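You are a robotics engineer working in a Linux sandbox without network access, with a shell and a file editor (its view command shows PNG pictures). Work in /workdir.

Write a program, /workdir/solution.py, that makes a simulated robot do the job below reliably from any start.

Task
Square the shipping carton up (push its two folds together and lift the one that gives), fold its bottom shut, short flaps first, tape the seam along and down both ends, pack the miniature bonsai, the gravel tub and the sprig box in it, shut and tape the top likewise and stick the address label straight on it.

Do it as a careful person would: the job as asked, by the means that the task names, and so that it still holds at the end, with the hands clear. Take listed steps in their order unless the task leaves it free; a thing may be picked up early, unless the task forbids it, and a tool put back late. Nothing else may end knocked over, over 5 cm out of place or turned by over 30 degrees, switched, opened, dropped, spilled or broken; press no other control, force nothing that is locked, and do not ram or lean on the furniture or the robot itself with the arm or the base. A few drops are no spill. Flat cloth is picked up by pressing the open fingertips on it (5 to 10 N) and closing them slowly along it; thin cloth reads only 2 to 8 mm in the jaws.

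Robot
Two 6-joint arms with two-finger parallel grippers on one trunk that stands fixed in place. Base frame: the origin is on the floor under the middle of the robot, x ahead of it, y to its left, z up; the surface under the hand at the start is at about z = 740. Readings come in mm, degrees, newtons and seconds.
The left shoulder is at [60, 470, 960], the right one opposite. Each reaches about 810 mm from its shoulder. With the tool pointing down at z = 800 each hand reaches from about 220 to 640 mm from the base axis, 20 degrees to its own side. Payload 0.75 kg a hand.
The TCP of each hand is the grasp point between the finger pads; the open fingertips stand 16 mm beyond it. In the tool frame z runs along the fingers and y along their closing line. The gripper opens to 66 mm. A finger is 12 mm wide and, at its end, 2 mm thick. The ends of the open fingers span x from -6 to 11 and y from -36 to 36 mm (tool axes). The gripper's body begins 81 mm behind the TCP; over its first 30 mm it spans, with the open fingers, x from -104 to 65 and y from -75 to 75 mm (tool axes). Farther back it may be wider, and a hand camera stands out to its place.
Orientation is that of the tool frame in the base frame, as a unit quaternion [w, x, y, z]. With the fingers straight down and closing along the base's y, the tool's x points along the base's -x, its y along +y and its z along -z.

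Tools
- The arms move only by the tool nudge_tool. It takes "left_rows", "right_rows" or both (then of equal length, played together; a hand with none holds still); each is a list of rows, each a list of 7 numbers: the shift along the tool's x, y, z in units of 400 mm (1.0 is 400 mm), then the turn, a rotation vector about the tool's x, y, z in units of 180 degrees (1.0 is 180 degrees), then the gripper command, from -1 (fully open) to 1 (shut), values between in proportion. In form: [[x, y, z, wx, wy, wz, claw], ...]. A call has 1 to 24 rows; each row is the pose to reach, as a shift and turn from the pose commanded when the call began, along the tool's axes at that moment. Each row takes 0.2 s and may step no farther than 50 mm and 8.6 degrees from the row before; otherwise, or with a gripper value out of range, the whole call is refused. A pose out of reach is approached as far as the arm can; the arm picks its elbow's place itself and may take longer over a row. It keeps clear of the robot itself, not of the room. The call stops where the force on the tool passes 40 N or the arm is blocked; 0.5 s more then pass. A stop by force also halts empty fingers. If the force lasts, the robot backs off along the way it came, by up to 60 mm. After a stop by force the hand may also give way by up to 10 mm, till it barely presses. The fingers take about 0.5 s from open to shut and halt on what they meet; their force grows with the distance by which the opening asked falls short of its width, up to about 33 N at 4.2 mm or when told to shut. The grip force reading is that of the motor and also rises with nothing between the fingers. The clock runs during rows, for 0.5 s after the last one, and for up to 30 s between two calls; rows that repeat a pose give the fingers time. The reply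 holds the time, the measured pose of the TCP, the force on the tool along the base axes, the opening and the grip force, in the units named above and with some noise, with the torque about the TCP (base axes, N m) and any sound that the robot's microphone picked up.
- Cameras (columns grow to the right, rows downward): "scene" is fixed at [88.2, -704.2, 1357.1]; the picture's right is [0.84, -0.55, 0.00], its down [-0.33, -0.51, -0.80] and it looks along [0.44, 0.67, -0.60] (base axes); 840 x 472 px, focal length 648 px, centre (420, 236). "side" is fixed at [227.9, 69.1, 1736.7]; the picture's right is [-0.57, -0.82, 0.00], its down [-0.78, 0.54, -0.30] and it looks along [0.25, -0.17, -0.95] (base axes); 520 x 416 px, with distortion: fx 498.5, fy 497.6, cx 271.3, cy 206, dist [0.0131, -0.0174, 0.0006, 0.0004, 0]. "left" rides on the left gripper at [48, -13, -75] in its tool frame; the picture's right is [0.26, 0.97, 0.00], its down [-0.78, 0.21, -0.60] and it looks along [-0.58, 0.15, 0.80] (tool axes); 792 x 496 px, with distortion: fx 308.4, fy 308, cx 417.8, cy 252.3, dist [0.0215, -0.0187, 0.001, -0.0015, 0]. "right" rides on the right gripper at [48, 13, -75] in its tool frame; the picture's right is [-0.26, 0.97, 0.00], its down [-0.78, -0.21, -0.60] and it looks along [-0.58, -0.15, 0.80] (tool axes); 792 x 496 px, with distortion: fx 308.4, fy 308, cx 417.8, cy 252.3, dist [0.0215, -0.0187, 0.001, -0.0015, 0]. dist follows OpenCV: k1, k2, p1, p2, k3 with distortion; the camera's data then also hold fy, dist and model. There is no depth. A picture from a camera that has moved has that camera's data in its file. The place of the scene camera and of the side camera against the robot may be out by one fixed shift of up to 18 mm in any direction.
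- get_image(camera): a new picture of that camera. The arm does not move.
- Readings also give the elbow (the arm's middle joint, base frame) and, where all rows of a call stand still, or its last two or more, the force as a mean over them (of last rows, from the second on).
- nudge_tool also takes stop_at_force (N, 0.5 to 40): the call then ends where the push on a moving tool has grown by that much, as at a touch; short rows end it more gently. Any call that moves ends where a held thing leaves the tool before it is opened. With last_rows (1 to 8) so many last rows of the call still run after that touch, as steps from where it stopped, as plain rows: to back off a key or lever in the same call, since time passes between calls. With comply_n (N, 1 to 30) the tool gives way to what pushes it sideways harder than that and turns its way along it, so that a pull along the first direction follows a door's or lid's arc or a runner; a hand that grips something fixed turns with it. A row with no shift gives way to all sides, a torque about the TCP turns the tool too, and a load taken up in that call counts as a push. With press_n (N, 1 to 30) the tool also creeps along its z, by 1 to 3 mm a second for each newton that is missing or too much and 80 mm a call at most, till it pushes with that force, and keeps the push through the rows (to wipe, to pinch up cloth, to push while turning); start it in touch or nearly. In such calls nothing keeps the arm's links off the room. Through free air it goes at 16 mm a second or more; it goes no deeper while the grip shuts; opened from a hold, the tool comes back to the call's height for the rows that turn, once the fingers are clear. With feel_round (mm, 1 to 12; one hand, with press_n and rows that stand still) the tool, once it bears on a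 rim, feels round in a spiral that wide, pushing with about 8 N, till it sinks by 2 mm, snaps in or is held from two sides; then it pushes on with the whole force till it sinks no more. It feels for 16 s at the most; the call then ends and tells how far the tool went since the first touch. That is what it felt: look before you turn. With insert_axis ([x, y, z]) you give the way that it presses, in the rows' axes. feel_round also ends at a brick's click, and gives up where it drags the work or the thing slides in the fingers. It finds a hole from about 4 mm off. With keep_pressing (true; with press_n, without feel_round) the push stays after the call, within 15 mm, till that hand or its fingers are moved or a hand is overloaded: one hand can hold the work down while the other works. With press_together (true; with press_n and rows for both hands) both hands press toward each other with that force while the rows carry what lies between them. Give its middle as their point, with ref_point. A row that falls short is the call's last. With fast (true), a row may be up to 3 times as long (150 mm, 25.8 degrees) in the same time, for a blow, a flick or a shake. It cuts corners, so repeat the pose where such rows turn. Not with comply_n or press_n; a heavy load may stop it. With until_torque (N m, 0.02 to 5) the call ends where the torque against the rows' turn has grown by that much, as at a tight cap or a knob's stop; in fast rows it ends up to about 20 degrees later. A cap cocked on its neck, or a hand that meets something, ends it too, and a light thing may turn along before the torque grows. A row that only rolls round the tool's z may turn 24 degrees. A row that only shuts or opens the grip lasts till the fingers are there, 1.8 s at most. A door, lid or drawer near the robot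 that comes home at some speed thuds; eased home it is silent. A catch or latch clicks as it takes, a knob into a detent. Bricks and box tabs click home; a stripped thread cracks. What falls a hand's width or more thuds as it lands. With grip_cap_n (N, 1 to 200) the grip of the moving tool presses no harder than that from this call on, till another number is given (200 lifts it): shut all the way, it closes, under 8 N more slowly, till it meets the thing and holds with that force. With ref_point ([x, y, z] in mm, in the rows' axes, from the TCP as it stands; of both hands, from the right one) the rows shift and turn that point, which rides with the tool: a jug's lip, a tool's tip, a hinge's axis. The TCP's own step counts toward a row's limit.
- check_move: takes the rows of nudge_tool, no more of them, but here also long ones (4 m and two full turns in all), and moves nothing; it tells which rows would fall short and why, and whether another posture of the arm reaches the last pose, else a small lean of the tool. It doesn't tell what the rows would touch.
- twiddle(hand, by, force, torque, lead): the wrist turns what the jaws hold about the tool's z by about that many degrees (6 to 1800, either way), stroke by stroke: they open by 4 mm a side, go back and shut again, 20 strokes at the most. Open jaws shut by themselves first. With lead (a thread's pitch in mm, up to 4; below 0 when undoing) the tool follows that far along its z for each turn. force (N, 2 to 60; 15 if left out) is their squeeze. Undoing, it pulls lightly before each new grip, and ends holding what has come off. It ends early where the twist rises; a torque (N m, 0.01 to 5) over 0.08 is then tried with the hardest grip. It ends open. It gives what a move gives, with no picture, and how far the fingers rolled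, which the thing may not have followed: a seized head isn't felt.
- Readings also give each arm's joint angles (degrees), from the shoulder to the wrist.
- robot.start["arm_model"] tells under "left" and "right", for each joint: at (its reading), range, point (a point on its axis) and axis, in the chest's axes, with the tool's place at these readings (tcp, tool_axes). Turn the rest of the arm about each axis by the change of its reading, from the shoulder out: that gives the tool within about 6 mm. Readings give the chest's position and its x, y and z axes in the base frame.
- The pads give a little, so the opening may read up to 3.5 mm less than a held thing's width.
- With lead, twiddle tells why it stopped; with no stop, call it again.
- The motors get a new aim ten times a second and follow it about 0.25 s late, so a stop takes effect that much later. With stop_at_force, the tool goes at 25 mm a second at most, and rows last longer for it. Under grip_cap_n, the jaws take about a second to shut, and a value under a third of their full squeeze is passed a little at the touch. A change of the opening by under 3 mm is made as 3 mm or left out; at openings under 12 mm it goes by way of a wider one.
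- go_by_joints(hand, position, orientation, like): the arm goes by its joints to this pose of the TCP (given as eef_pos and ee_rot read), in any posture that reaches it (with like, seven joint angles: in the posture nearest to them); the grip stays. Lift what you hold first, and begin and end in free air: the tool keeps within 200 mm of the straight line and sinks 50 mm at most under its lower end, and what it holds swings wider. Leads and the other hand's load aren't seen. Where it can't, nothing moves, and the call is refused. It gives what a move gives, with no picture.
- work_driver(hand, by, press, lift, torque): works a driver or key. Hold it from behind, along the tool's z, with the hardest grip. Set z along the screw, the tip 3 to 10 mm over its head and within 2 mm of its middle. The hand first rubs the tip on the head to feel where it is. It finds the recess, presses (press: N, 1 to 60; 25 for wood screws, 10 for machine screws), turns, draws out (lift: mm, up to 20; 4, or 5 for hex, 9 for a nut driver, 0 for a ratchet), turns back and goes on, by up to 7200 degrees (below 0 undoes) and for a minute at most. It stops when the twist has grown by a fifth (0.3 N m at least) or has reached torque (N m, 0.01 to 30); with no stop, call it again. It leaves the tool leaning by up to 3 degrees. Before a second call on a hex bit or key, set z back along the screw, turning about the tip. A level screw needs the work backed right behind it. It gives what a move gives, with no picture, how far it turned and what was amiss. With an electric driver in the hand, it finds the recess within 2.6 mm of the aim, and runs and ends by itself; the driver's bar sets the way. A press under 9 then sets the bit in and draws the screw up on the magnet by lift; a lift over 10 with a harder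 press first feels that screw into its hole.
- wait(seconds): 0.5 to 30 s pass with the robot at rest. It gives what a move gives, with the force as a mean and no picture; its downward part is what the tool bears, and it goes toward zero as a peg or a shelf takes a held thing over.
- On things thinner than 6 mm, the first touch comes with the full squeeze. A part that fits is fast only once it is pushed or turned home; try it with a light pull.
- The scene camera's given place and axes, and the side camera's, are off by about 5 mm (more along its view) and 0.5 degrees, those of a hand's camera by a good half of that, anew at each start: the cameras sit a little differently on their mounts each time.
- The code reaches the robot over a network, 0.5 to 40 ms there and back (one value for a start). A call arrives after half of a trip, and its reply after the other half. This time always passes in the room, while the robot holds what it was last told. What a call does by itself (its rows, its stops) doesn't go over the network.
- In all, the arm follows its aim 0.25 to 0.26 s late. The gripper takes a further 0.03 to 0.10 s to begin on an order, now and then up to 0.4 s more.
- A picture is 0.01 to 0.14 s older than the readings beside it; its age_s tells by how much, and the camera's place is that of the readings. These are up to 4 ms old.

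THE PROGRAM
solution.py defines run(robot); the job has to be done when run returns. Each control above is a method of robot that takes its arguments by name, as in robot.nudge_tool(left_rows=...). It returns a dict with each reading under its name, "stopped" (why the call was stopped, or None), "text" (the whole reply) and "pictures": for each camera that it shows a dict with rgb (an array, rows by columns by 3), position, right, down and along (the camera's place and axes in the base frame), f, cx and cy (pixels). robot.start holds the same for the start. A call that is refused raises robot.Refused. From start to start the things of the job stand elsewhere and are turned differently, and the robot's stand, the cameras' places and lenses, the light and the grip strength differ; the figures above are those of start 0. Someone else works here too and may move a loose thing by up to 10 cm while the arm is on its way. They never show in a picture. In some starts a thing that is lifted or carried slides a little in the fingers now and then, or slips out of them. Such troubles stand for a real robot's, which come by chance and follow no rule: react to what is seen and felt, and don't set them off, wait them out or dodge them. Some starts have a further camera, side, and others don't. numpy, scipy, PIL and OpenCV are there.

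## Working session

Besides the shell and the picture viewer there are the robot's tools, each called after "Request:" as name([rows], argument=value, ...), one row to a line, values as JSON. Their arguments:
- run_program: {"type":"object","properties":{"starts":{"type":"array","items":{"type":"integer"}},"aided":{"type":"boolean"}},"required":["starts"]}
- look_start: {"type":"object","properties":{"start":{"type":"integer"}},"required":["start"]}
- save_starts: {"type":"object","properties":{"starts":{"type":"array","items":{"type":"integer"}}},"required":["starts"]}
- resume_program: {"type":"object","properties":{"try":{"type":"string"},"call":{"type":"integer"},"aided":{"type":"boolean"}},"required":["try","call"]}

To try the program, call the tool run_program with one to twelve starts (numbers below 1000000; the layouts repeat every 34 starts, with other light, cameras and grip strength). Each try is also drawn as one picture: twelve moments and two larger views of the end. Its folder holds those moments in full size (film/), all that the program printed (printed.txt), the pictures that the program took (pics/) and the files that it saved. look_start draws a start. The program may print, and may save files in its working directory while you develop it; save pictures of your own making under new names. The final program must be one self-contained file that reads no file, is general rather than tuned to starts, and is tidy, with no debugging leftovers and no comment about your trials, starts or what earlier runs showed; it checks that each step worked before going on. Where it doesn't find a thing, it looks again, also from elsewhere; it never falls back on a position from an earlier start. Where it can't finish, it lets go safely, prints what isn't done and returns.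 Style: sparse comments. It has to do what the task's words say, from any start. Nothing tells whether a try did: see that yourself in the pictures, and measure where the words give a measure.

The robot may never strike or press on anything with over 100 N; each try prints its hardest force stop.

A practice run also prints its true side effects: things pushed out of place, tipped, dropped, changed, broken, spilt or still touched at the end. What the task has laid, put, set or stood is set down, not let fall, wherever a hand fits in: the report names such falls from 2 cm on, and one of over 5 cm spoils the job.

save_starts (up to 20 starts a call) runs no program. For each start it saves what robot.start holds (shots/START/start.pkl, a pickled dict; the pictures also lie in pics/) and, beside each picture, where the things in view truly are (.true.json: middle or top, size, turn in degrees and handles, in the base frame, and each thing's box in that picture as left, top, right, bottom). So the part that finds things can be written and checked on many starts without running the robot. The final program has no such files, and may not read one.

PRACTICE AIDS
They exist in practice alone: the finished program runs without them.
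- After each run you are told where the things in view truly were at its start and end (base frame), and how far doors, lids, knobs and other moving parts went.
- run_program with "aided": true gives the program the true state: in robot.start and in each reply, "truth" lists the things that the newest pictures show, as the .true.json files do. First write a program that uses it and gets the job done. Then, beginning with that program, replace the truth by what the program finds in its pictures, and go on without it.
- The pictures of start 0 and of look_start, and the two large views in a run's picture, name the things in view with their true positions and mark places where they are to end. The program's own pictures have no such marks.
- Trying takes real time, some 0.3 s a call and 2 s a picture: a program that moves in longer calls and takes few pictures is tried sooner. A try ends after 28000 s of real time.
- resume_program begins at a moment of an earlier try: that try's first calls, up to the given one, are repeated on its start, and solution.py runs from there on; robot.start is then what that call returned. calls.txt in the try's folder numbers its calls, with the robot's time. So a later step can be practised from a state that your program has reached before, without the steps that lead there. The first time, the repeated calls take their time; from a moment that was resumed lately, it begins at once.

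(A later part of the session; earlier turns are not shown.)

```bash
cd /workdir; cat src/h_square.py src/i_tape.py src/y_run.py dev/hook.py dev/tape.py
```

```text
#: Squaring the carton up
def low_tip(R): return R[:,2]*TIP-np.sign(R[2,1])*R[:,1]*35
def pry_pose(carton,hand,style,inward=0.,up=0.):
    """The lower fingertip before the ledge of the lower flap (left) or before the fold that gives (right)."""
    turn,roll=style
    if hand=='right': R=orient(carton.head+163+turn,31,roll); return carton.at(274-inward,-112,up)-low_tip(R),R
    R=orient(carton.head+45+turn,33,roll)
    return carton.at(0,inward-142,up)-low_tip(R)-R[:,0]*6*np.sign(R[:,0]@carton.v),R
def backstop_pose(carton,style,back=0.):
    """The shut left hand at the fold that stays on the table."""
    turn,roll=style
    return by_tip(carton.at(-110-back,-turn,1.5),orient(carton.head+turn,41,roll))
def fold_pose(carton,shear,back=0.):
    """The open right hand behind the fold that gives."""
    return carton.at(121+150*cos(shear)+back,0,max(22.3,3.5+150*sin(shear))),orient(carton.head+180,80+24*ramp(shear,45,75),180)
def shear_pose(carton,hand,style,back=0.,askew=0.):
    """A hand pinching a long flap of the standing carton near the end on its side."""
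    turn,roll=style
    if hand=='right': p,R=carton.flap('front',0,62,0,72),orient(carton.head+180,55+turn,roll)
    else: p,R=carton.flap('back',0,64,0,-62),frame(orient(carton.head,53+turn)[:,2]-carton.v*askew,carton.v)@rz(roll)
    return p-R[:,2]*back,R
def raising(carton,goal,style,t,back=0.):
    """The left hand's pose while it stands the lying carton up at the goal."""
    upright=carton.but(lying=False).toward(goal.but(shear=carton.shear),t); p,R=shear_pose(upright,'left',style,back,.22*(1-t)); M=spin(upright.d*90*(1-t))
    lying=carton.at(75*cos(carton.shear),0,carton.BOARD+75*sin(carton.shear)); mid=lying+(goal.mid-lying)*t
    mid[2]=TABLE+132*sin(90*t)+(lying[2]-TABLE)*cos(90*t)+min(30*t,8)
    return mid+M@(p-upright.mid),M@R
PINCHES=list(product((0,-12,12),(0,180)))
PRY_MOVES=[Move('left',lambda carton,style:[pry_pose(carton,'left',style,*at) for at in((0,60),(0,0),(20,0))],list(product((0,-8),(90,-90))),66),
 Move('right',lambda carton,style:[pry_pose(carton,'right',style,*at) for at in((0,60),(0,0),(45,58))],list(product((0,15,30),(90,-90))),66)]
PUSH_MOVES=[Move('left',lambda carton,style:[above(backstop_pose(carton,style,12),70),backstop_pose(carton,style,12),backstop_pose(carton,style)],list(product((0,15,25),(90,-90)))),
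 Move('right',lambda carton,_:[above(fold_pose(carton,5,16),70),*(fold_pose(carton,shear) for shear in(5,50,98))],gap=66)]
def raise_move(goal): return Move('left',lambda carton,style:[raising(carton.but(shear=max(carton.shear,45)),goal,style,*at) for at in((0,55),(0,0),(.33,0),(.66,0),(1,0))],PINCHES,46)
def shear_move(hand): return Move(hand,lambda carton,style:[shear_pose(carton,hand,style,65),*(shear_pose(carton.but(shear=shear),hand,style) for shear in(carton.shear,148))],PINCHES,44)
def bench(rig,like,moves): return station(rig,moves,like,range(360,451,15),range(-30,91,15),range(-100,-69,5))
def shear_bench(rig): return bench(rig,Carton(385,15,-85,48),[*map(shear_move,HANDS),*(Move(m.hand,lambda carton,style,m=m:m.path(carton.but(shear=90),style),m.styles,m.gap) for m in FLAP_MOVES)])
def bring_flat(rig):
    """Pushes the flat carton to where both hands can open it."""
    moves=[*PRY_MOVES,*PUSH_MOVES,raise_move(shear_bench(rig))]; goal=None
    for _ in range(8):
        if goal is None or apart(goal,rig.carton)<22: goal=station(rig,moves,rig.carton,range(420,511,15),range(-200,-19,15),range(-105,-69,5))
        if goal is rig.carton or not shove(rig,goal): return
def pry(rig,entry):
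    """Pins the lower layer and lifts the free fold, so that the walls keep enough of an angle to be pushed open."""
    carton,*styles=approach(rig,*PRY_MOVES); floor={hand:0. for hand in HANDS}
    def at(hand,inward,up): return pry_pose(carton,hand,styles[hand=='right'],inward,up+floor[hand])
    rig.move_both({h:at(h,0,12) for h in HANDS},25); rig.settle(*HANDS); rig.move_both({h:at(h,0,-7) for h in HANDS},5)
    floor={h:(rig[h].pose[0]+low_tip(rig[h].pose[1]))[2]-TABLE for h in HANDS}; DBG('floor',floor,MISS())
    rig.move('left',*at('left',0,entry),step=5); rig.settle('left',tolerance=.7); rig.move('left',*at('left',19,entry),step=4); DBG('in',MISS('left'))
    rig.move('left',*at('left',20,-2),step=3); DBG('pin',MISS('left')); rig.move('right',*at('right',0,-2)); rig.move('right',*at('right',24,-2),step=4); DBG('under',MISS('right'))
    rig.play({'right':[at('right',24+.8*min(a,12)+142*(1-cos(a)),138*sin(a)) for a in np.arange(1.5,24.1,1.5)]}); DBG_LOOK('lifted'); rig.wait(12)
    rig.move('right',*at('right',38,25),step=6); rig.move('left',*at('left',20,7),step=5); rig.move('left',*at('left',-5,10),step=9)
    rig.move('right',*at('right',2,17),step=8); rig.move_both({h:at(h,0,60) for h in HANDS})
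    expect(rig,carton.but(shear=4)); track(rig,('right',),shear=5)
def push_folds(rig):
    """Pushes the two folds together and follows the one that rises."""
    carton,style,_=approach(rig,*PUSH_MOVES); left,right=rig['left'],rig['right']
    rig.move_both({'left':backstop_pose(carton,style,12),'right':fold_pose(carton,5,16)},30); rig.settle(*HANDS,tolerance=1.5)
    rig.move_both({'left':backstop_pose(carton,style),'right':fold_pose(carton,5)},6); shear=5
    for goal,force in((7,3.5),(10,6),(15,7.5),(25,7.5),(45,5.5),(70,4),(98,4)):
        right.exert(-carton.d*force); left.exert(carton.d*min(force,6))
        rig.play({'left':[left.aim],'right':[fold_pose(carton,a) for a in np.linspace(shear,goal,(goal-shear)//3+3)[1:]]}); shear=goal; DBG_LOOK(goal)
        if norm(right.miss)>35: break
    else: rig.wait(5)
    left.exert(); right.exert()
    rig.play({'left':[left.aim],'right':[fold_pose(carton,a,(shear-a)*.3) for a in np.arange(shear,min(39,shear-6),-5)]})
    rig.move_both({'left':above(backstop_pose(carton,style,20),120),'right':(right.aim[0]+carton.d*40+UP*90,right.aim[1])})
    expect(rig,carton.but(shear=shear/2)); track(rig,shear=20)
def open_tube(rig):
    for attempt in range(5):
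        if rig.carton.shear<25:
            bring_flat(rig)
            if rig.carton.shear<3.8 or attempt: pry(rig,(6,5,7,6,4.5)[attempt])
        if rig.carton.shear>3.5: push_folds(rig)
        if rig.carton.shear>36: return
    raise Trouble('the carton did not open')
def stand_up(rig):
    """Stands the tube on its top flaps."""
    goal=shear_bench(rig); rest(rig,'right'); carton,style=approach(rig,raise_move(goal))
    rig.move('left',*raising(carton,goal,style,0,42)); rig.settle('left'); rig.move('left',*raising(carton,goal,style,0),step=15); pinch(rig,['left'])
    rig.play({'left':[raising(carton,goal,style,t) for t in np.linspace(0,1,16)[1:]]}); rig.shift('left',-UP*8,step=4); rig.grip(['left'],44)
    expect(rig,goal.but(shear=carton.shear)); rig.move('left',*shear_pose(rig.carton,'left',style,65),step=20); rig['left'].held=None; track(rig,shear=6)
def square(rig):
    """Shears the tube past square, as far as its creases need to come back to a right angle."""
    beyond=50.; goal=shear_bench(rig)
    for _ in range(5):
        if abs(rig.carton.shear-90)<3.5: return
        carton,*styles=approach(rig,*map(shear_move,HANDS),shear=5); way=np.sign(90-carton.shear)
        def poses(state,back=0.): return {h:shear_pose(state,h,style,back) for h,style in zip(HANDS,styles)}
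        def sweep(start,end): rig.play({h:[poses(start.toward(end,t))[h] for t in np.linspace(0,1,int(abs(end.shear-start.shear)/5)+2)[1:]] for h in HANDS})
        rig.move_both(poses(carton,40)); rig.settle(*HANDS); rig.move_both(poses(carton),15); pinch(rig,HANDS); far,upright=goal.but(shear=90+way*beyond),goal.but(shear=90)
        sweep(carton,far); DBG_LOOK('sheared'); rig.wait(3); sweep(far,upright); rig.settle(*HANDS,tolerance=2,tries=2); rig.grip(HANDS,44); rig.move_both(poses(upright,65),20)
        for hand in HANDS: rig[hand].held=None
        expect(rig,upright); short=way*(90-track(rig,shear=10).shear); beyond=min(beyond+1.5*short,66) if short>0 else 42
    if abs(rig.carton.shear-90)>6: raise Trouble('the carton is not square')

#: Taping
ROLLER=np.array([144,-50,0.])
GUN_GRIP=np.array([-45,-17,-5,45,0,0.])
GUN_BALLS=np.array([(-130,-17,0,20),(-90,-17,0,20),(41,10,0,62),(100,-20,0,35),(140,-40,0,32)],float)
def tool_on_gun(grip):
    """The tool's pose in the gun's axes, from the grip's position, pitch, roll and yaw."""
    return grip[:3],rz(grip[5])@rx(grip[4])@orient(0,grip[3],180)
def gun_pose(carton,grip,u,z,swing,v=0.):
    """The tool's pose with the roller at a point and the gun swung about the roller's axis."""
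    ahead,side=carton.d*cos(swing)-UP*sin(swing),carton.d*sin(swing)+UP*cos(swing); G=np.stack([ahead,side,cross(ahead,side)],1); p,R=tool_on_gun(grip)
    return carton.at(u,v,z)+G@(p-ROLLER),G@R
def on_gun(rig,point): (p,R),(q,Q)=rig['right'].pose,tool_on_gun(rig.gun); return p+R@Q.T@(point-q)
ON_TOP=Carton.TOP+12
STROKE_MOVE=Move('right',lambda carton,_:[gun_pose(carton,GUN_GRIP,*key) for key in((150,92,130),(142,12,141),(103,ON_TOP,124),(-10,ON_TOP,90),(-104,ON_TOP,54),(-130,ON_TOP,34),(-126,10,32))],skip=('tape gun',))
def gun_grasp(place,style,up=0.):
    p,R=tool_on_gun(np.array([-42,-17,2,*style,0]))
    return spot(place,29+up)+rz(place[2])@p,rz(place[2])@R
def take_gun(rig):
    right=rig['right']
    for _ in range(4):
        place=rig.places['tape gun']; style=easiest(rig,'right',lambda style:[gun_grasp(place,style,up) for up in(150,60,0)],sorted(product(range(50,86,5),(0,-6,6,-12,12)),key=lambda style:style[0]+1.5*abs(style[1])),50,('tape gun','table'),2)[1]
        go(rig,'right',[gun_grasp(place,style,up) for up in(80,0,150)],50); rig.settle('right',tolerance=2,tries=1)
        if not locate(rig,rig.look('right','scene'),'tape gun',place): find(rig,'tape gun',('right',))
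        elif norm(rig.places['tape gun']-place)<15: break
    else: raise Trouble('the tape gun does not stay in one place')
    place=rig.places['tape gun']; DBG('gun',place,style,TRUE('tape gun')); rig.move('right',*gun_grasp(place,style,35)); rig.settle('right'); rig.move('right',*gun_grasp(place,style),step=12); rig.settle('right'); rig.grip(['right'],0,5)
    DBG('opening',right.opening)
    if not 10<right.opening<30: raise Trouble('the tape gun was missed')
    right.held='tape gun'; rig.gun=GUN_GRIP; del rig.things['tape gun']; p,R=tool_on_gun(rig.gun); right.load=(np.c_[(GUN_BALLS[:,:3]-p)@R,GUN_BALLS[:,3]],)
    right.exert(UP*3); rig.move('right',*gun_grasp(place,style,150),step=15)
def show_gun(rig):
    carton=rig.carton
    rig.travel('right',gun_pose(carton,rig.gun,170,97,120),None,STROKE_MOVE.path(carton,())); rig['right'].exert(UP*3); DBG_LOOK('a',TRUE('tape gun'),cam='right'); rig.look('left','scene')
    rig.move('right',*gun_pose(carton,rig.gun,60,102,115)); rig.settle('right',most=3); DBG_LOOK('b',TRUE('tape gun'),cam='right'); rig.look('left','scene')

#: The job
def taping_place(rig,moves=()):
    return station(rig,[carry_move(rig.carton),HOLD_MOVE,STROKE_MOVE,*moves],rig.carton.but(x=375,y=-165,head=-50,shear=90),range(345,466,15),range(-210,-104,15),range(-65,-34,5))
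def fold_long_flaps(rig):
    crease(rig,'back'); right=rig['right']; right.exert(); right.held=None; rig.shift('right',UP*60+rig.carton.d*25); rest(rig,'right')
    expect(rig,rig.carton.but(right=85)); track(rig,right=15,back=10); crease(rig,'front',taping_place(rig).but(shear=rig.carton.shear))
STEPS=(('find the things',survey),('make room',make_room),('push the carton into reach',bring_flat),('open the carton',open_tube),('stand it up',stand_up),('square it',square),
 ('short',fold_short_flaps),('long',fold_long_flaps),('hold',hold_shut),('gun',take_gun),('show',show_gun))
def run(robot):
    rig=Rig(robot)
    for number,(name,step) in enumerate(STEPS):
        if DBG_SKIP(rig,number): continue
        try: step(rig)
        except Trouble as trouble:
            DBG_TRACE()
            print('Trouble:',trouble); return

# ---- dev hooks ----
import sys,pickle,io,base64,traceback
class Log:
    def __init__(s,robot): s.r=robot; s.start=dict(robot.start,pictures={h:dict(position=[0,0,0],right=[1,0,0],down=[0,1,0],along=[0,0,1]) for h in HANDS}) if STATE else robot.start; s.Refused=robot.Refused; s.log=[('start',{},robot.start)]; s.truth={}; s.take(robot.start)
    def take(s,r):
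        if 'truth' in r: s.now={t['name'].replace('shipping carton ','').replace('shipping ',''):t for t in r['truth']}; s.truth.update(s.now)
    def __getattr__(s,n):
        def f(**kw):
            r=getattr(s.r,n)(**kw); s.take(r); s.log.append((n,kw,dict(r,pictures={c:dict(p,rgb=cv2.imencode('.jpg',p['rgb'],[1,96])[1]) for c,p in r.get('pictures',{}).items()}))); return r
        return f
    now={}
class Pk(pickle.Pickler):
    def persistent_id(s,o):
        if isinstance(o,type) and o.__module__==Rig.__module__: return o.__name__
        if isinstance(o,Log): return 'ROBOT'
class Un(pickle.Unpickler):
    def persistent_load(s,n): return globals()[n]
SNAP={}; ROBOT=None; RIG=None
def ncall(): return OFFSET+len(ROBOT.log)-1
def fmt(x):
    if isinstance(x,Carton): return '<%.0f,%.0f,%.1f s%.1f%s %s>'%(x.x,x.y,x.head,x.shear,'L'*x.lying+'B'*x.closed_below,fmt(np.array([x.left,x.right,x.front,x.back])))
    if isinstance(x,dict): return ' '.join(f'{k}={fmt(v)}' for k,v in x.items())
    if isinstance(x,(np.ndarray,list,tuple)): return ','.join(fmt(v) for v in x)
    if isinstance(x,(float,np.floating)): return ('%.1f'%x).replace('-0.0','0').replace('.0','') if abs(x)<20 else '%.0f'%x
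    return str(x)
def DBG(*a): print(ncall(),*map(fmt,a))
def DBG_TRACE(): print(*[l.strip().split(', ')[-1][3:]+':'+l.split('line ')[1].split(',')[0] for l in traceback.format_exc().split('\n') if l.strip().startswith('File')][1:])
def TRUE(name='carton'):
    T=ROBOT.now
    if name!='carton':
        t=next((t for n,t in T.items() if name in n and 'feeder' not in n),None); return '|T '+(fmt(t['centre'])+' y%.0f t%s'%(t['yaw'],t.get('tilt')) if t else '-')
    c=T.get('carton'); k=T.get('back wall'); o='|T '
    if c: o+=fmt((np.array(c['centre'][:2])+k['centre'][:2])/2 if k and c['centre'][2]>760 else c['centre'][:2])+' y%.0f t%s '%(c['yaw'],c['tilt'])
    return o+' '.join(''.join(w[0] if w!='back' else 'k' for w in n.split()[:2])+'%.0f'%T[n]['now'] for n in sorted(T) if 'now' in T[n] and abs(T[n]['now'])>=1 and n not in('back wall','right wall') and('wall' in n or 'flap' in n) and not(n.split()[1]=='bottom' and 'left top flap' in T and RIG.carton and RIG.carton.closed_below))
def MISS(*hands): return ' '.join(h[0]+':'+fmt(RIG[h].miss) for h in hands or HANDS)
def DBG_SKIP(rig,number):
    global RIG; RIG=rig
    if number<FIRST: return True
    if number==FIRST and STATE:
        vars(rig).update(vars(Un(io.BytesIO(base64.b64decode(STATE))).load()))
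    f=io.BytesIO(); Pk(f).dump(rig); SNAP[number]=(ncall(),f.getvalue())
    if number>LAST: raise SystemExit
    print(f'== {number} {STEPS[number][0]} #{ncall()}')
real_run=run
def run(robot):
    global ROBOT
    old=sys.stdout; sys.stdout=open('out.txt','w'); ROBOT=Log(robot)
    try:
        real_run(ROBOT); f=io.BytesIO(); Pk(f).dump(RIG); SNAP.setdefault(len(STEPS),(ncall(),f.getvalue()))
    except SystemExit: pass
    except Exception: print(traceback.format_exc(limit=-3))
    finally:
        n,kw,r=ROBOT.log[0]; ROBOT.log[0]=(n,kw,dict(r,pictures={c:dict(p,rgb=cv2.imencode('.jpg',p['rgb'],[1,96])[1]) for c,p in r.get('pictures',{}).items()}))
        pickle.dump(ROBOT.log,open('log.pkl','wb')); pickle.dump(SNAP,open('state.pkl','wb')); print('end',ncall(),ROBOT.log[-1][2].get('t')); sys.stdout.close(); sys.stdout=old
def DBG_LOOK(*a,cam='scene'): ROBOT.get_image(camera=cam); DBG(*a,MISS(),TRUE())
TOP=57.2
def stroke(b,B,keys,step=7.):
    h='right'; keys=np.array([b.key]+keys,float); b.key=keys[-1]; out=[]
    L=np.r_[0,np.cumsum(np.maximum(np.linalg.norm(np.diff(keys[:,:2],axis=0),axis=1)/step,abs(np.diff(keys[:,2]))/4)+1e-6)]; t=np.linspace(0,L[-1],int(L[-1])+2)[1:]
    for u,z,psi,fu,fz in np.stack([np.interp(t,L,x) for x in keys.T],1):
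        p,R,_=gunpose(b,B,u,z,psi,b.vc); F=B.d*fu+UP*fz; b.push[h]=F+UP*3; b.twist[h]=np.cross(B.at(u,0,z)-p,F)/1000
        if b.play({h:[(p,ex(b.twist[h]*.085)@R,None)]}): return
        b.vc=np.clip(b.vc-.3*roller(b,B)[1],-8,8)
        if b.last.get('heard'): out.append('%s@%s'%(b.last['heard'],','.join('%d'%x for x in (u,z))))
    print('   ',*out,'vc %.1f'%b.vc)
def tape(b,B):
    h='right'; world(b,B,60,gun=False); travel(b,h,*gunpose(b,B,170,TOP+40,120)); b.push[h]=UP*3
    b.move(h,*gunpose(b,B,60,TOP+45,115)); b.settle(h,most=3); G(b,B,'show',['left','scene']); gun_in_hand(b); print(b.GP,b.GR[0]*100)
    b.move(h,*gunpose(b,B,150,TOP+35,130)); b.move(h,*gunpose(b,B,142,12,141)); b.settle(h,most=3); b.key=(142,12,141,0,0); b.vc=0; G(b,B,'near')
    stroke(b,B,[(125.5,12,141,0,0)]); stroke(b,B,[(125.5,12,141,-4,0)]); stroke(b,B,[(125.5,12,141,-8,0)]); G(b,B,'touch')
    stroke(b,B,[(125.5,50,130,-8,0)],5); G(b,B,'wall')
    stroke(b,B,[(128,TOP+4,128,0,0),(129,TOP+22,126,0,0)]); G(b,B,'up')
    stroke(b,B,[(103,TOP+22,124,0,0),(103,TOP+12,124,0,-2)]); stroke(b,B,[(103,TOP+12,124,0,-8)]); G(b,B,'corner')
    stroke(b,B,[(-20,TOP+12,88,0,-8)],5); G(b,B,'half')
    p,R=b.aim('left'); b.push['left']=np.zeros(3); b.move('left',p+UP*14,step=8)
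    RL=orient(B.head-42,48,0); at=lambda z:B.at(-52,57,TOP+z)-RL[:,2]*16-RL[:,0]*6
    b.move('left',at(16),RL,30,step=20); b.move('left',at(3)); b.settle('left'); b.push['left']=-UP*10; b.move('left',at(0)); G(b,B,'steady')
    stroke(b,B,[(-104,TOP+12,54,0,-8)],5); G(b,B,'top')
    stroke(b,B,[(-108,TOP+15,37,0,-2),(-130,TOP+15,34,0,0),(-128,TOP-6,33,1,0)]); G(b,B,'round'); b.push['left']=-UP*10-B.d*3
    stroke(b,B,[(-125.5,TOP-8,32,8,0),(-125.5,10,32,8,0)],5); G(b,B,'end wall')
    stroke(b,B,[(-125.5,10,56,7,0)]); G(b,B,'cut'); b.push['left']=-UP*10
    stroke(b,B,[(-150,20,55,0,0),(-150,TOP+60,60,0,0)],30); b.move(h,*gunpose(b,B,150,TOP+120,110)); b.push['left']=np.zeros(3); b.move('left',at(70)); G(b,B,'away')
def put_gun(b,B):
    h='right'; p,R=b.home; world(b,B,60,gun=False); travel(b,h,p+UP*130,R); b.push[h]=UP*3; b.move(h,p+UP*30,step=20); b.settle(h); b.push[h]=np.zeros(3); b.move(h,p-UP*2,step=8); b.grip(h,40); b.load={}
    b.move(h,p+UP*90); S(b,'gun back','scene',[h])
```

```bash
cd /workdir; ls dev; grep -n "def gun_in_hand" -A14 dev/*.py | cut -c1-400; cat dev/off.py
```

```text
aid.py
base.py
cap.py
dry.py
dry2.py
geo.py
gun.py
hook.py
kin.py
lay.py
off.py
pack.py
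rig.py
rig_old.py
shut.py
splay.py
tape.py
turn.py
x_cal.py
x_cap.py
x_dbg.py
x_fold.py
x_fr.py
x_gun.py
x_gun2.py
x_hull.py
x_ko.py
x_lab.py
x_long.py
x_over.py
x_pen.py
x_roll.py
x_short.py
x_splay.py
x_sq.py
x_sq2.py
x_t.py
x_tape.py
x_tape2.py
x_tape3.py
x_turn.py
x_up.py
dev/gun.py:2:def gun_in_hand(b):
dev/gun.py-3-    t=truth(b)['red tape gun']; p,R=b.pose('right'); y=-R[:,1]; a=unit(np.array(t['centre'])-t['handles'][0]-17*y); y=unit(y-a*(a@y))
dev/gun.py-4-    G=np.stack([a,y,np.cross(a,y)],1); b.GP=G.T@(p-t['centre']); b.GR=G.T@R
dev/gun.py-5-    if np.linalg.norm(b.GP-[-42,-15,0])>25: print('nominal grip'); b.GP=np.array([-42,-15,0.]); b.GR=frame([.786,0,-.618],[0,-1,0])
dev/gun.py-6-    balls=np.array([(-130,-17,0,20),(-90,-17,0,20),(41,10,0,62),(100,-20,0,35),(140,-40,0,32)],float); balls[:,:3]=(balls[:,:3]-b.GP)@b.GR; b.load={'right':balls}
dev/gun.py-7-def gunpose(b,B,u,z,psi,v=0.):
dev/gun.py-8-    f=np.radians(psi); P=-B.d; a=-(P*np.cos(f)+UP*np.sin(f)); bb=-P*np.sin(f)+UP*np.cos(f); G=np.stack([a,bb,np.cross(a,bb)],1)
dev/gun.py-9-    return B.at(u,v,z)+G@(b.GP-ROL),G@b.GR,None
dev/gun.py-10-def roller(b,B):
dev/gun.py-11-    p,R=b.pose('right'); x=p+R@b.GR.T@(ROL-b.GP)-B.c; return np.array([x@B.d,x@B.v,x[2]])
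dev/gun.py-12-def G(b,B,tag,cams=('scene',)):
dev/gun.py-13-    for c in cams: b.look(c)
dev/gun.py-14-    snap(b); T=truth(b); F=b.force('right'); c=T.get('carton'); g=T.get('red tape gun'); I=lambda x:','.join('%d'%round(v) for v in x)
dev/gun.py-15-    new={n:t for n,t in T.items() if 'tape' in n and 'gun' not in n or 'strip' in n}
dev/gun.py-16-    tr=''
# offline helpers: rebuild Views from logs
import sys,pickle,glob,json,time,os
os.chdir('/workdir')
for f in sorted(glob.glob('src/[a-y]_*.py')): exec(compile(open(f).read(),f,'exec'))
def DBG(*a,**k): pass
np.set_printoptions(suppress=True,linewidth=190,precision=1)
DQ={7:{'left':[.57,-.08,.19,-1.95,.07,-.21],'right':[-1.09,.26,.15,4.09,-1.73,1.7]},1:{'left':[.08,.22,-.36,-.13,.24,3.56],'right':[-.11,-.09,.37,.55,-.93,.25]}}
def rundir(d): return sorted(glob.glob(f'runs/{d}*'))[0]
def load(d):
    L=[l for l in pickle.load(open(rundir(d)+'/log.pkl','rb')) if l[0]!='note']
    for n,kw,r in L:
        for p in r['pictures'].values(): p['rgb']=cv2.imdecode(p['rgb'],1)
    return L
def shot(s):
    st=pickle.load(open(f'shots/{s}/start.pkl','rb')); T={}
    for f in glob.glob(f'shots/{s}/pics/*.true.json'):
        for t in json.load(open(f))['things']: T[t['name']]=t
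    st['truth']=list(T.values()); return st
class Fake:
    def __init__(s,st): s.start=st
def names(r): return {t['name'].replace('shipping carton ','').replace('shipping ',''):t for t in r.get('truth',[])}
def replay(L,rig):
    for i,(n,kw,r) in enumerate(L):
        if 'left_eef_pos' in r:
            for a in rig.arms.values(): a.update(r)
        if n in('get_image','start'):
            for c,p in r['pictures'].items():
                if c!='side': yield i,View(rig,c,p),names(r)
def draw(v,parts,reach=4,step=7.,z=1):
    im=cv2.resize(np.clip(v.rgb,0,255).astype(np.uint8)[...,::-1],None,fx=z,fy=z,interpolation=cv2.INTER_CUBIC)
    for u in outline(v,parts,step)[1]: cv2.circle(im,tuple(int(round((x+.5)*z-.5)) for x in u),1,(0,0,255),-1)
    for u in edges(v,parts,reach,step)[1]: cv2.circle(im,tuple(int(round((x+.5)*z-.5)) for x in u),1,(0,255,0),-1)
    return im
def mont(ims,cols,w,out='tmp/m.png'):
    o=[cv2.resize(i,(w,int(w*i.shape[0]/i.shape[1])),interpolation=cv2.INTER_AREA if w<i.shape[1] else cv2.INTER_CUBIC) for i in ims]; H=max(i.shape[0] for i in o); o=[np.pad(i,((0,H-i.shape[0]),(0,0),(0,0))) for i in o]
    while len(o)%cols: o.append(o[0]*0)
    cv2.imwrite(out,np.vstack([np.hstack(o[i:i+cols]) for i in range(0,len(o),cols)]))
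def crop(v,im,p,r,z=1):
    u=(v.pixels(np.array(p,float))*z).astype(int); im=np.pad(im,((r,r),(r,r),(0,0))); u=np.clip(u,0,[im.shape[1]-2*r,im.shape[0]-2*r]); return im[u[1]:u[1]+2*r,u[0]:u[0]+2*r]
```

```bash
cd /workdir; ./bd 99 082_start0 7
```

```text
resume 082_start0 call 276
```

Request:
resume_program(try="082_start0", call=276, aided=true)

```text
start 0: the program ran to its end; ended at 514 s after 111 calls; force stops 0; side effects: post carton back bottom is still touched; post carton front bottom is still touched; post gun is still touched; picture: runs/083_start0/film.png
truly, at the start (base frame, mm): shipping carton middle [378.0, -83.0, 742.0], turned -62.0 degrees; miniature bonsai middle [362.0, 198.0, 783.0], turned 145.0 degrees; shipping carton inside top [334.0, -106.0, 818.0], turned -62.0 degrees; gravel tub middle [288.0, 104.0, 771.0], turned -175.0 degrees; sprig box middle [497.0, 205.0, 757.0], turned 128.0 degrees; address label middle [607.0, 207.0, 815.0], turned -89.0 degrees; shipping carton left bottom flap middle [282.0, -94.0, 748.0], turned to 0.0 degrees (shut 90.0, open 0.0); shipping carton front bottom flap middle [294.0, -127.0, 742.0], turned to 0.0 degrees (shut 90.0, open 0.0); shipping carton left wall middle [361.0, -52.0, 748.0], turned to 2.0 degrees (shut 90.0, open 0.0); shipping carton back bottom flap middle [364.0, -260.0, 751.0], turned to 0.0 degrees (shut 90.0, open 0.0); shipping carton back wall middle [447.0, -216.0, 751.0], turned to 178.0 degrees (shut 90.0, open 0.0); shipping carton right bottom flap middle [384.0, -289.0, 744.0], turned to -0.0 degrees (shut 90.0, open 0.0); shipping carton right wall middle [464.0, -247.0, 744.0], turned to 2.0 degrees (shut 90.0, open 0.0); shipping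 carton left top flap middle [441.0, -11.0, 748.0], turned to 0.0 degrees (shut 90.0, open 0.0); shipping carton front top flap middle [461.0, -40.0, 742.0], turned to 0.0 degrees (shut 90.0, open 0.0); label feeder middle [633.0, 208.0, 777.0], turned -89.0 degrees
truly, at the end (base frame, mm): shipping carton middle [347.0, -218.0, 871.0], turned -46.0 degrees; miniature bonsai middle [364.0, 307.0, 783.0], turned 159.0 degrees; shipping carton inside top [402.0, -164.0, 921.0], turned -46.0 degrees; sprig box middle [494.0, 309.0, 757.0], turned 139.0 degrees; address label middle [607.0, 207.0, 815.0], turned -89.0 degrees; shipping carton left bottom flap middle [352.0, -113.0, 923.0], turned to 90.0 degrees (shut 90.0, open 0.0); red tape gun middle [526.0, -281.0, 1086.0], turned 145.0 degrees; shipping carton front bottom flap middle [375.0, -191.0, 927.0], turned to 90.3 degrees (shut 90.0, open 0.0); shipping carton back bottom flap middle [433.0, -140.0, 927.0], turned to 90.3 degrees (shut 90.0, open 0.0); shipping carton left wall middle [326.0, -85.0, 871.0], turned to 88.6 degrees (shut 90.0, open 0.0); shipping carton back wall middle [460.0, -113.0, 871.0], turned to 91.4 degrees (shut 90.0, open 0.0); shipping carton right bottom flap middle [456.0, -218.0, 923.0], turned to 90.0 degrees (shut 90.0, open 0.0); shipping carton left top flap middle [326.0, -85.0, 782.0], turned to 0.1 degrees (shut 90.0, open 0.0); shipping carton right wall middle [482.0, -246.0, 871.0], turned to 88.6 degrees (shut 90.0, open 0.0); shipping carton front top flap middle [348.0, -217.0, 778.0], turned to 2.2 degrees (shut 90.0, open 0.0); shipping carton back top flap middle [459.0, -114.0, 778.0], turned to 1.3 degrees (shut 90.0, open 0.0)
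truly, parts that move: shipping carton left bottom flap turns from 90 (shut) to 0 (open) degrees: 0 at the start, 0 to 140.9 on the way, 90 at the end; shipping carton front bottom flap turns from 90 (shut) to 0 (open) degrees: 0 at the start, -4.1 to 90.3 on the way, 90.3 at the end; shipping carton left wall turns from 90 (shut) to 0 (open) degrees: 2 at the start, 2 to 134.1 on the way, 88.6 at the end; shipping carton back bottom flap turns from 90 (shut) to 0 (open) degrees: 0 at the start, -6.8 to 90.3 on the way, 90.3 at the end; shipping carton back wall turns from 90 (shut) to 0 (open) degrees: 178 at the start, 45.9 to 178 on the way, 91.4 at the end; shipping carton right bottom flap turns from 90 (shut) to 0 (open) degrees: -0 at the start, -1.6 to 141.3 on the way, 90 at the end; shipping carton right wall turns from 90 (shut) to 0 (open) degrees: 2 at the start, 2 to 134.1 on the way, 88.6 at the end; shipping carton left top flap turns from 90 (shut) to 0 (open) degrees: 0 at the start, 0 to 0.2 on the way, 0.1 at the end
```

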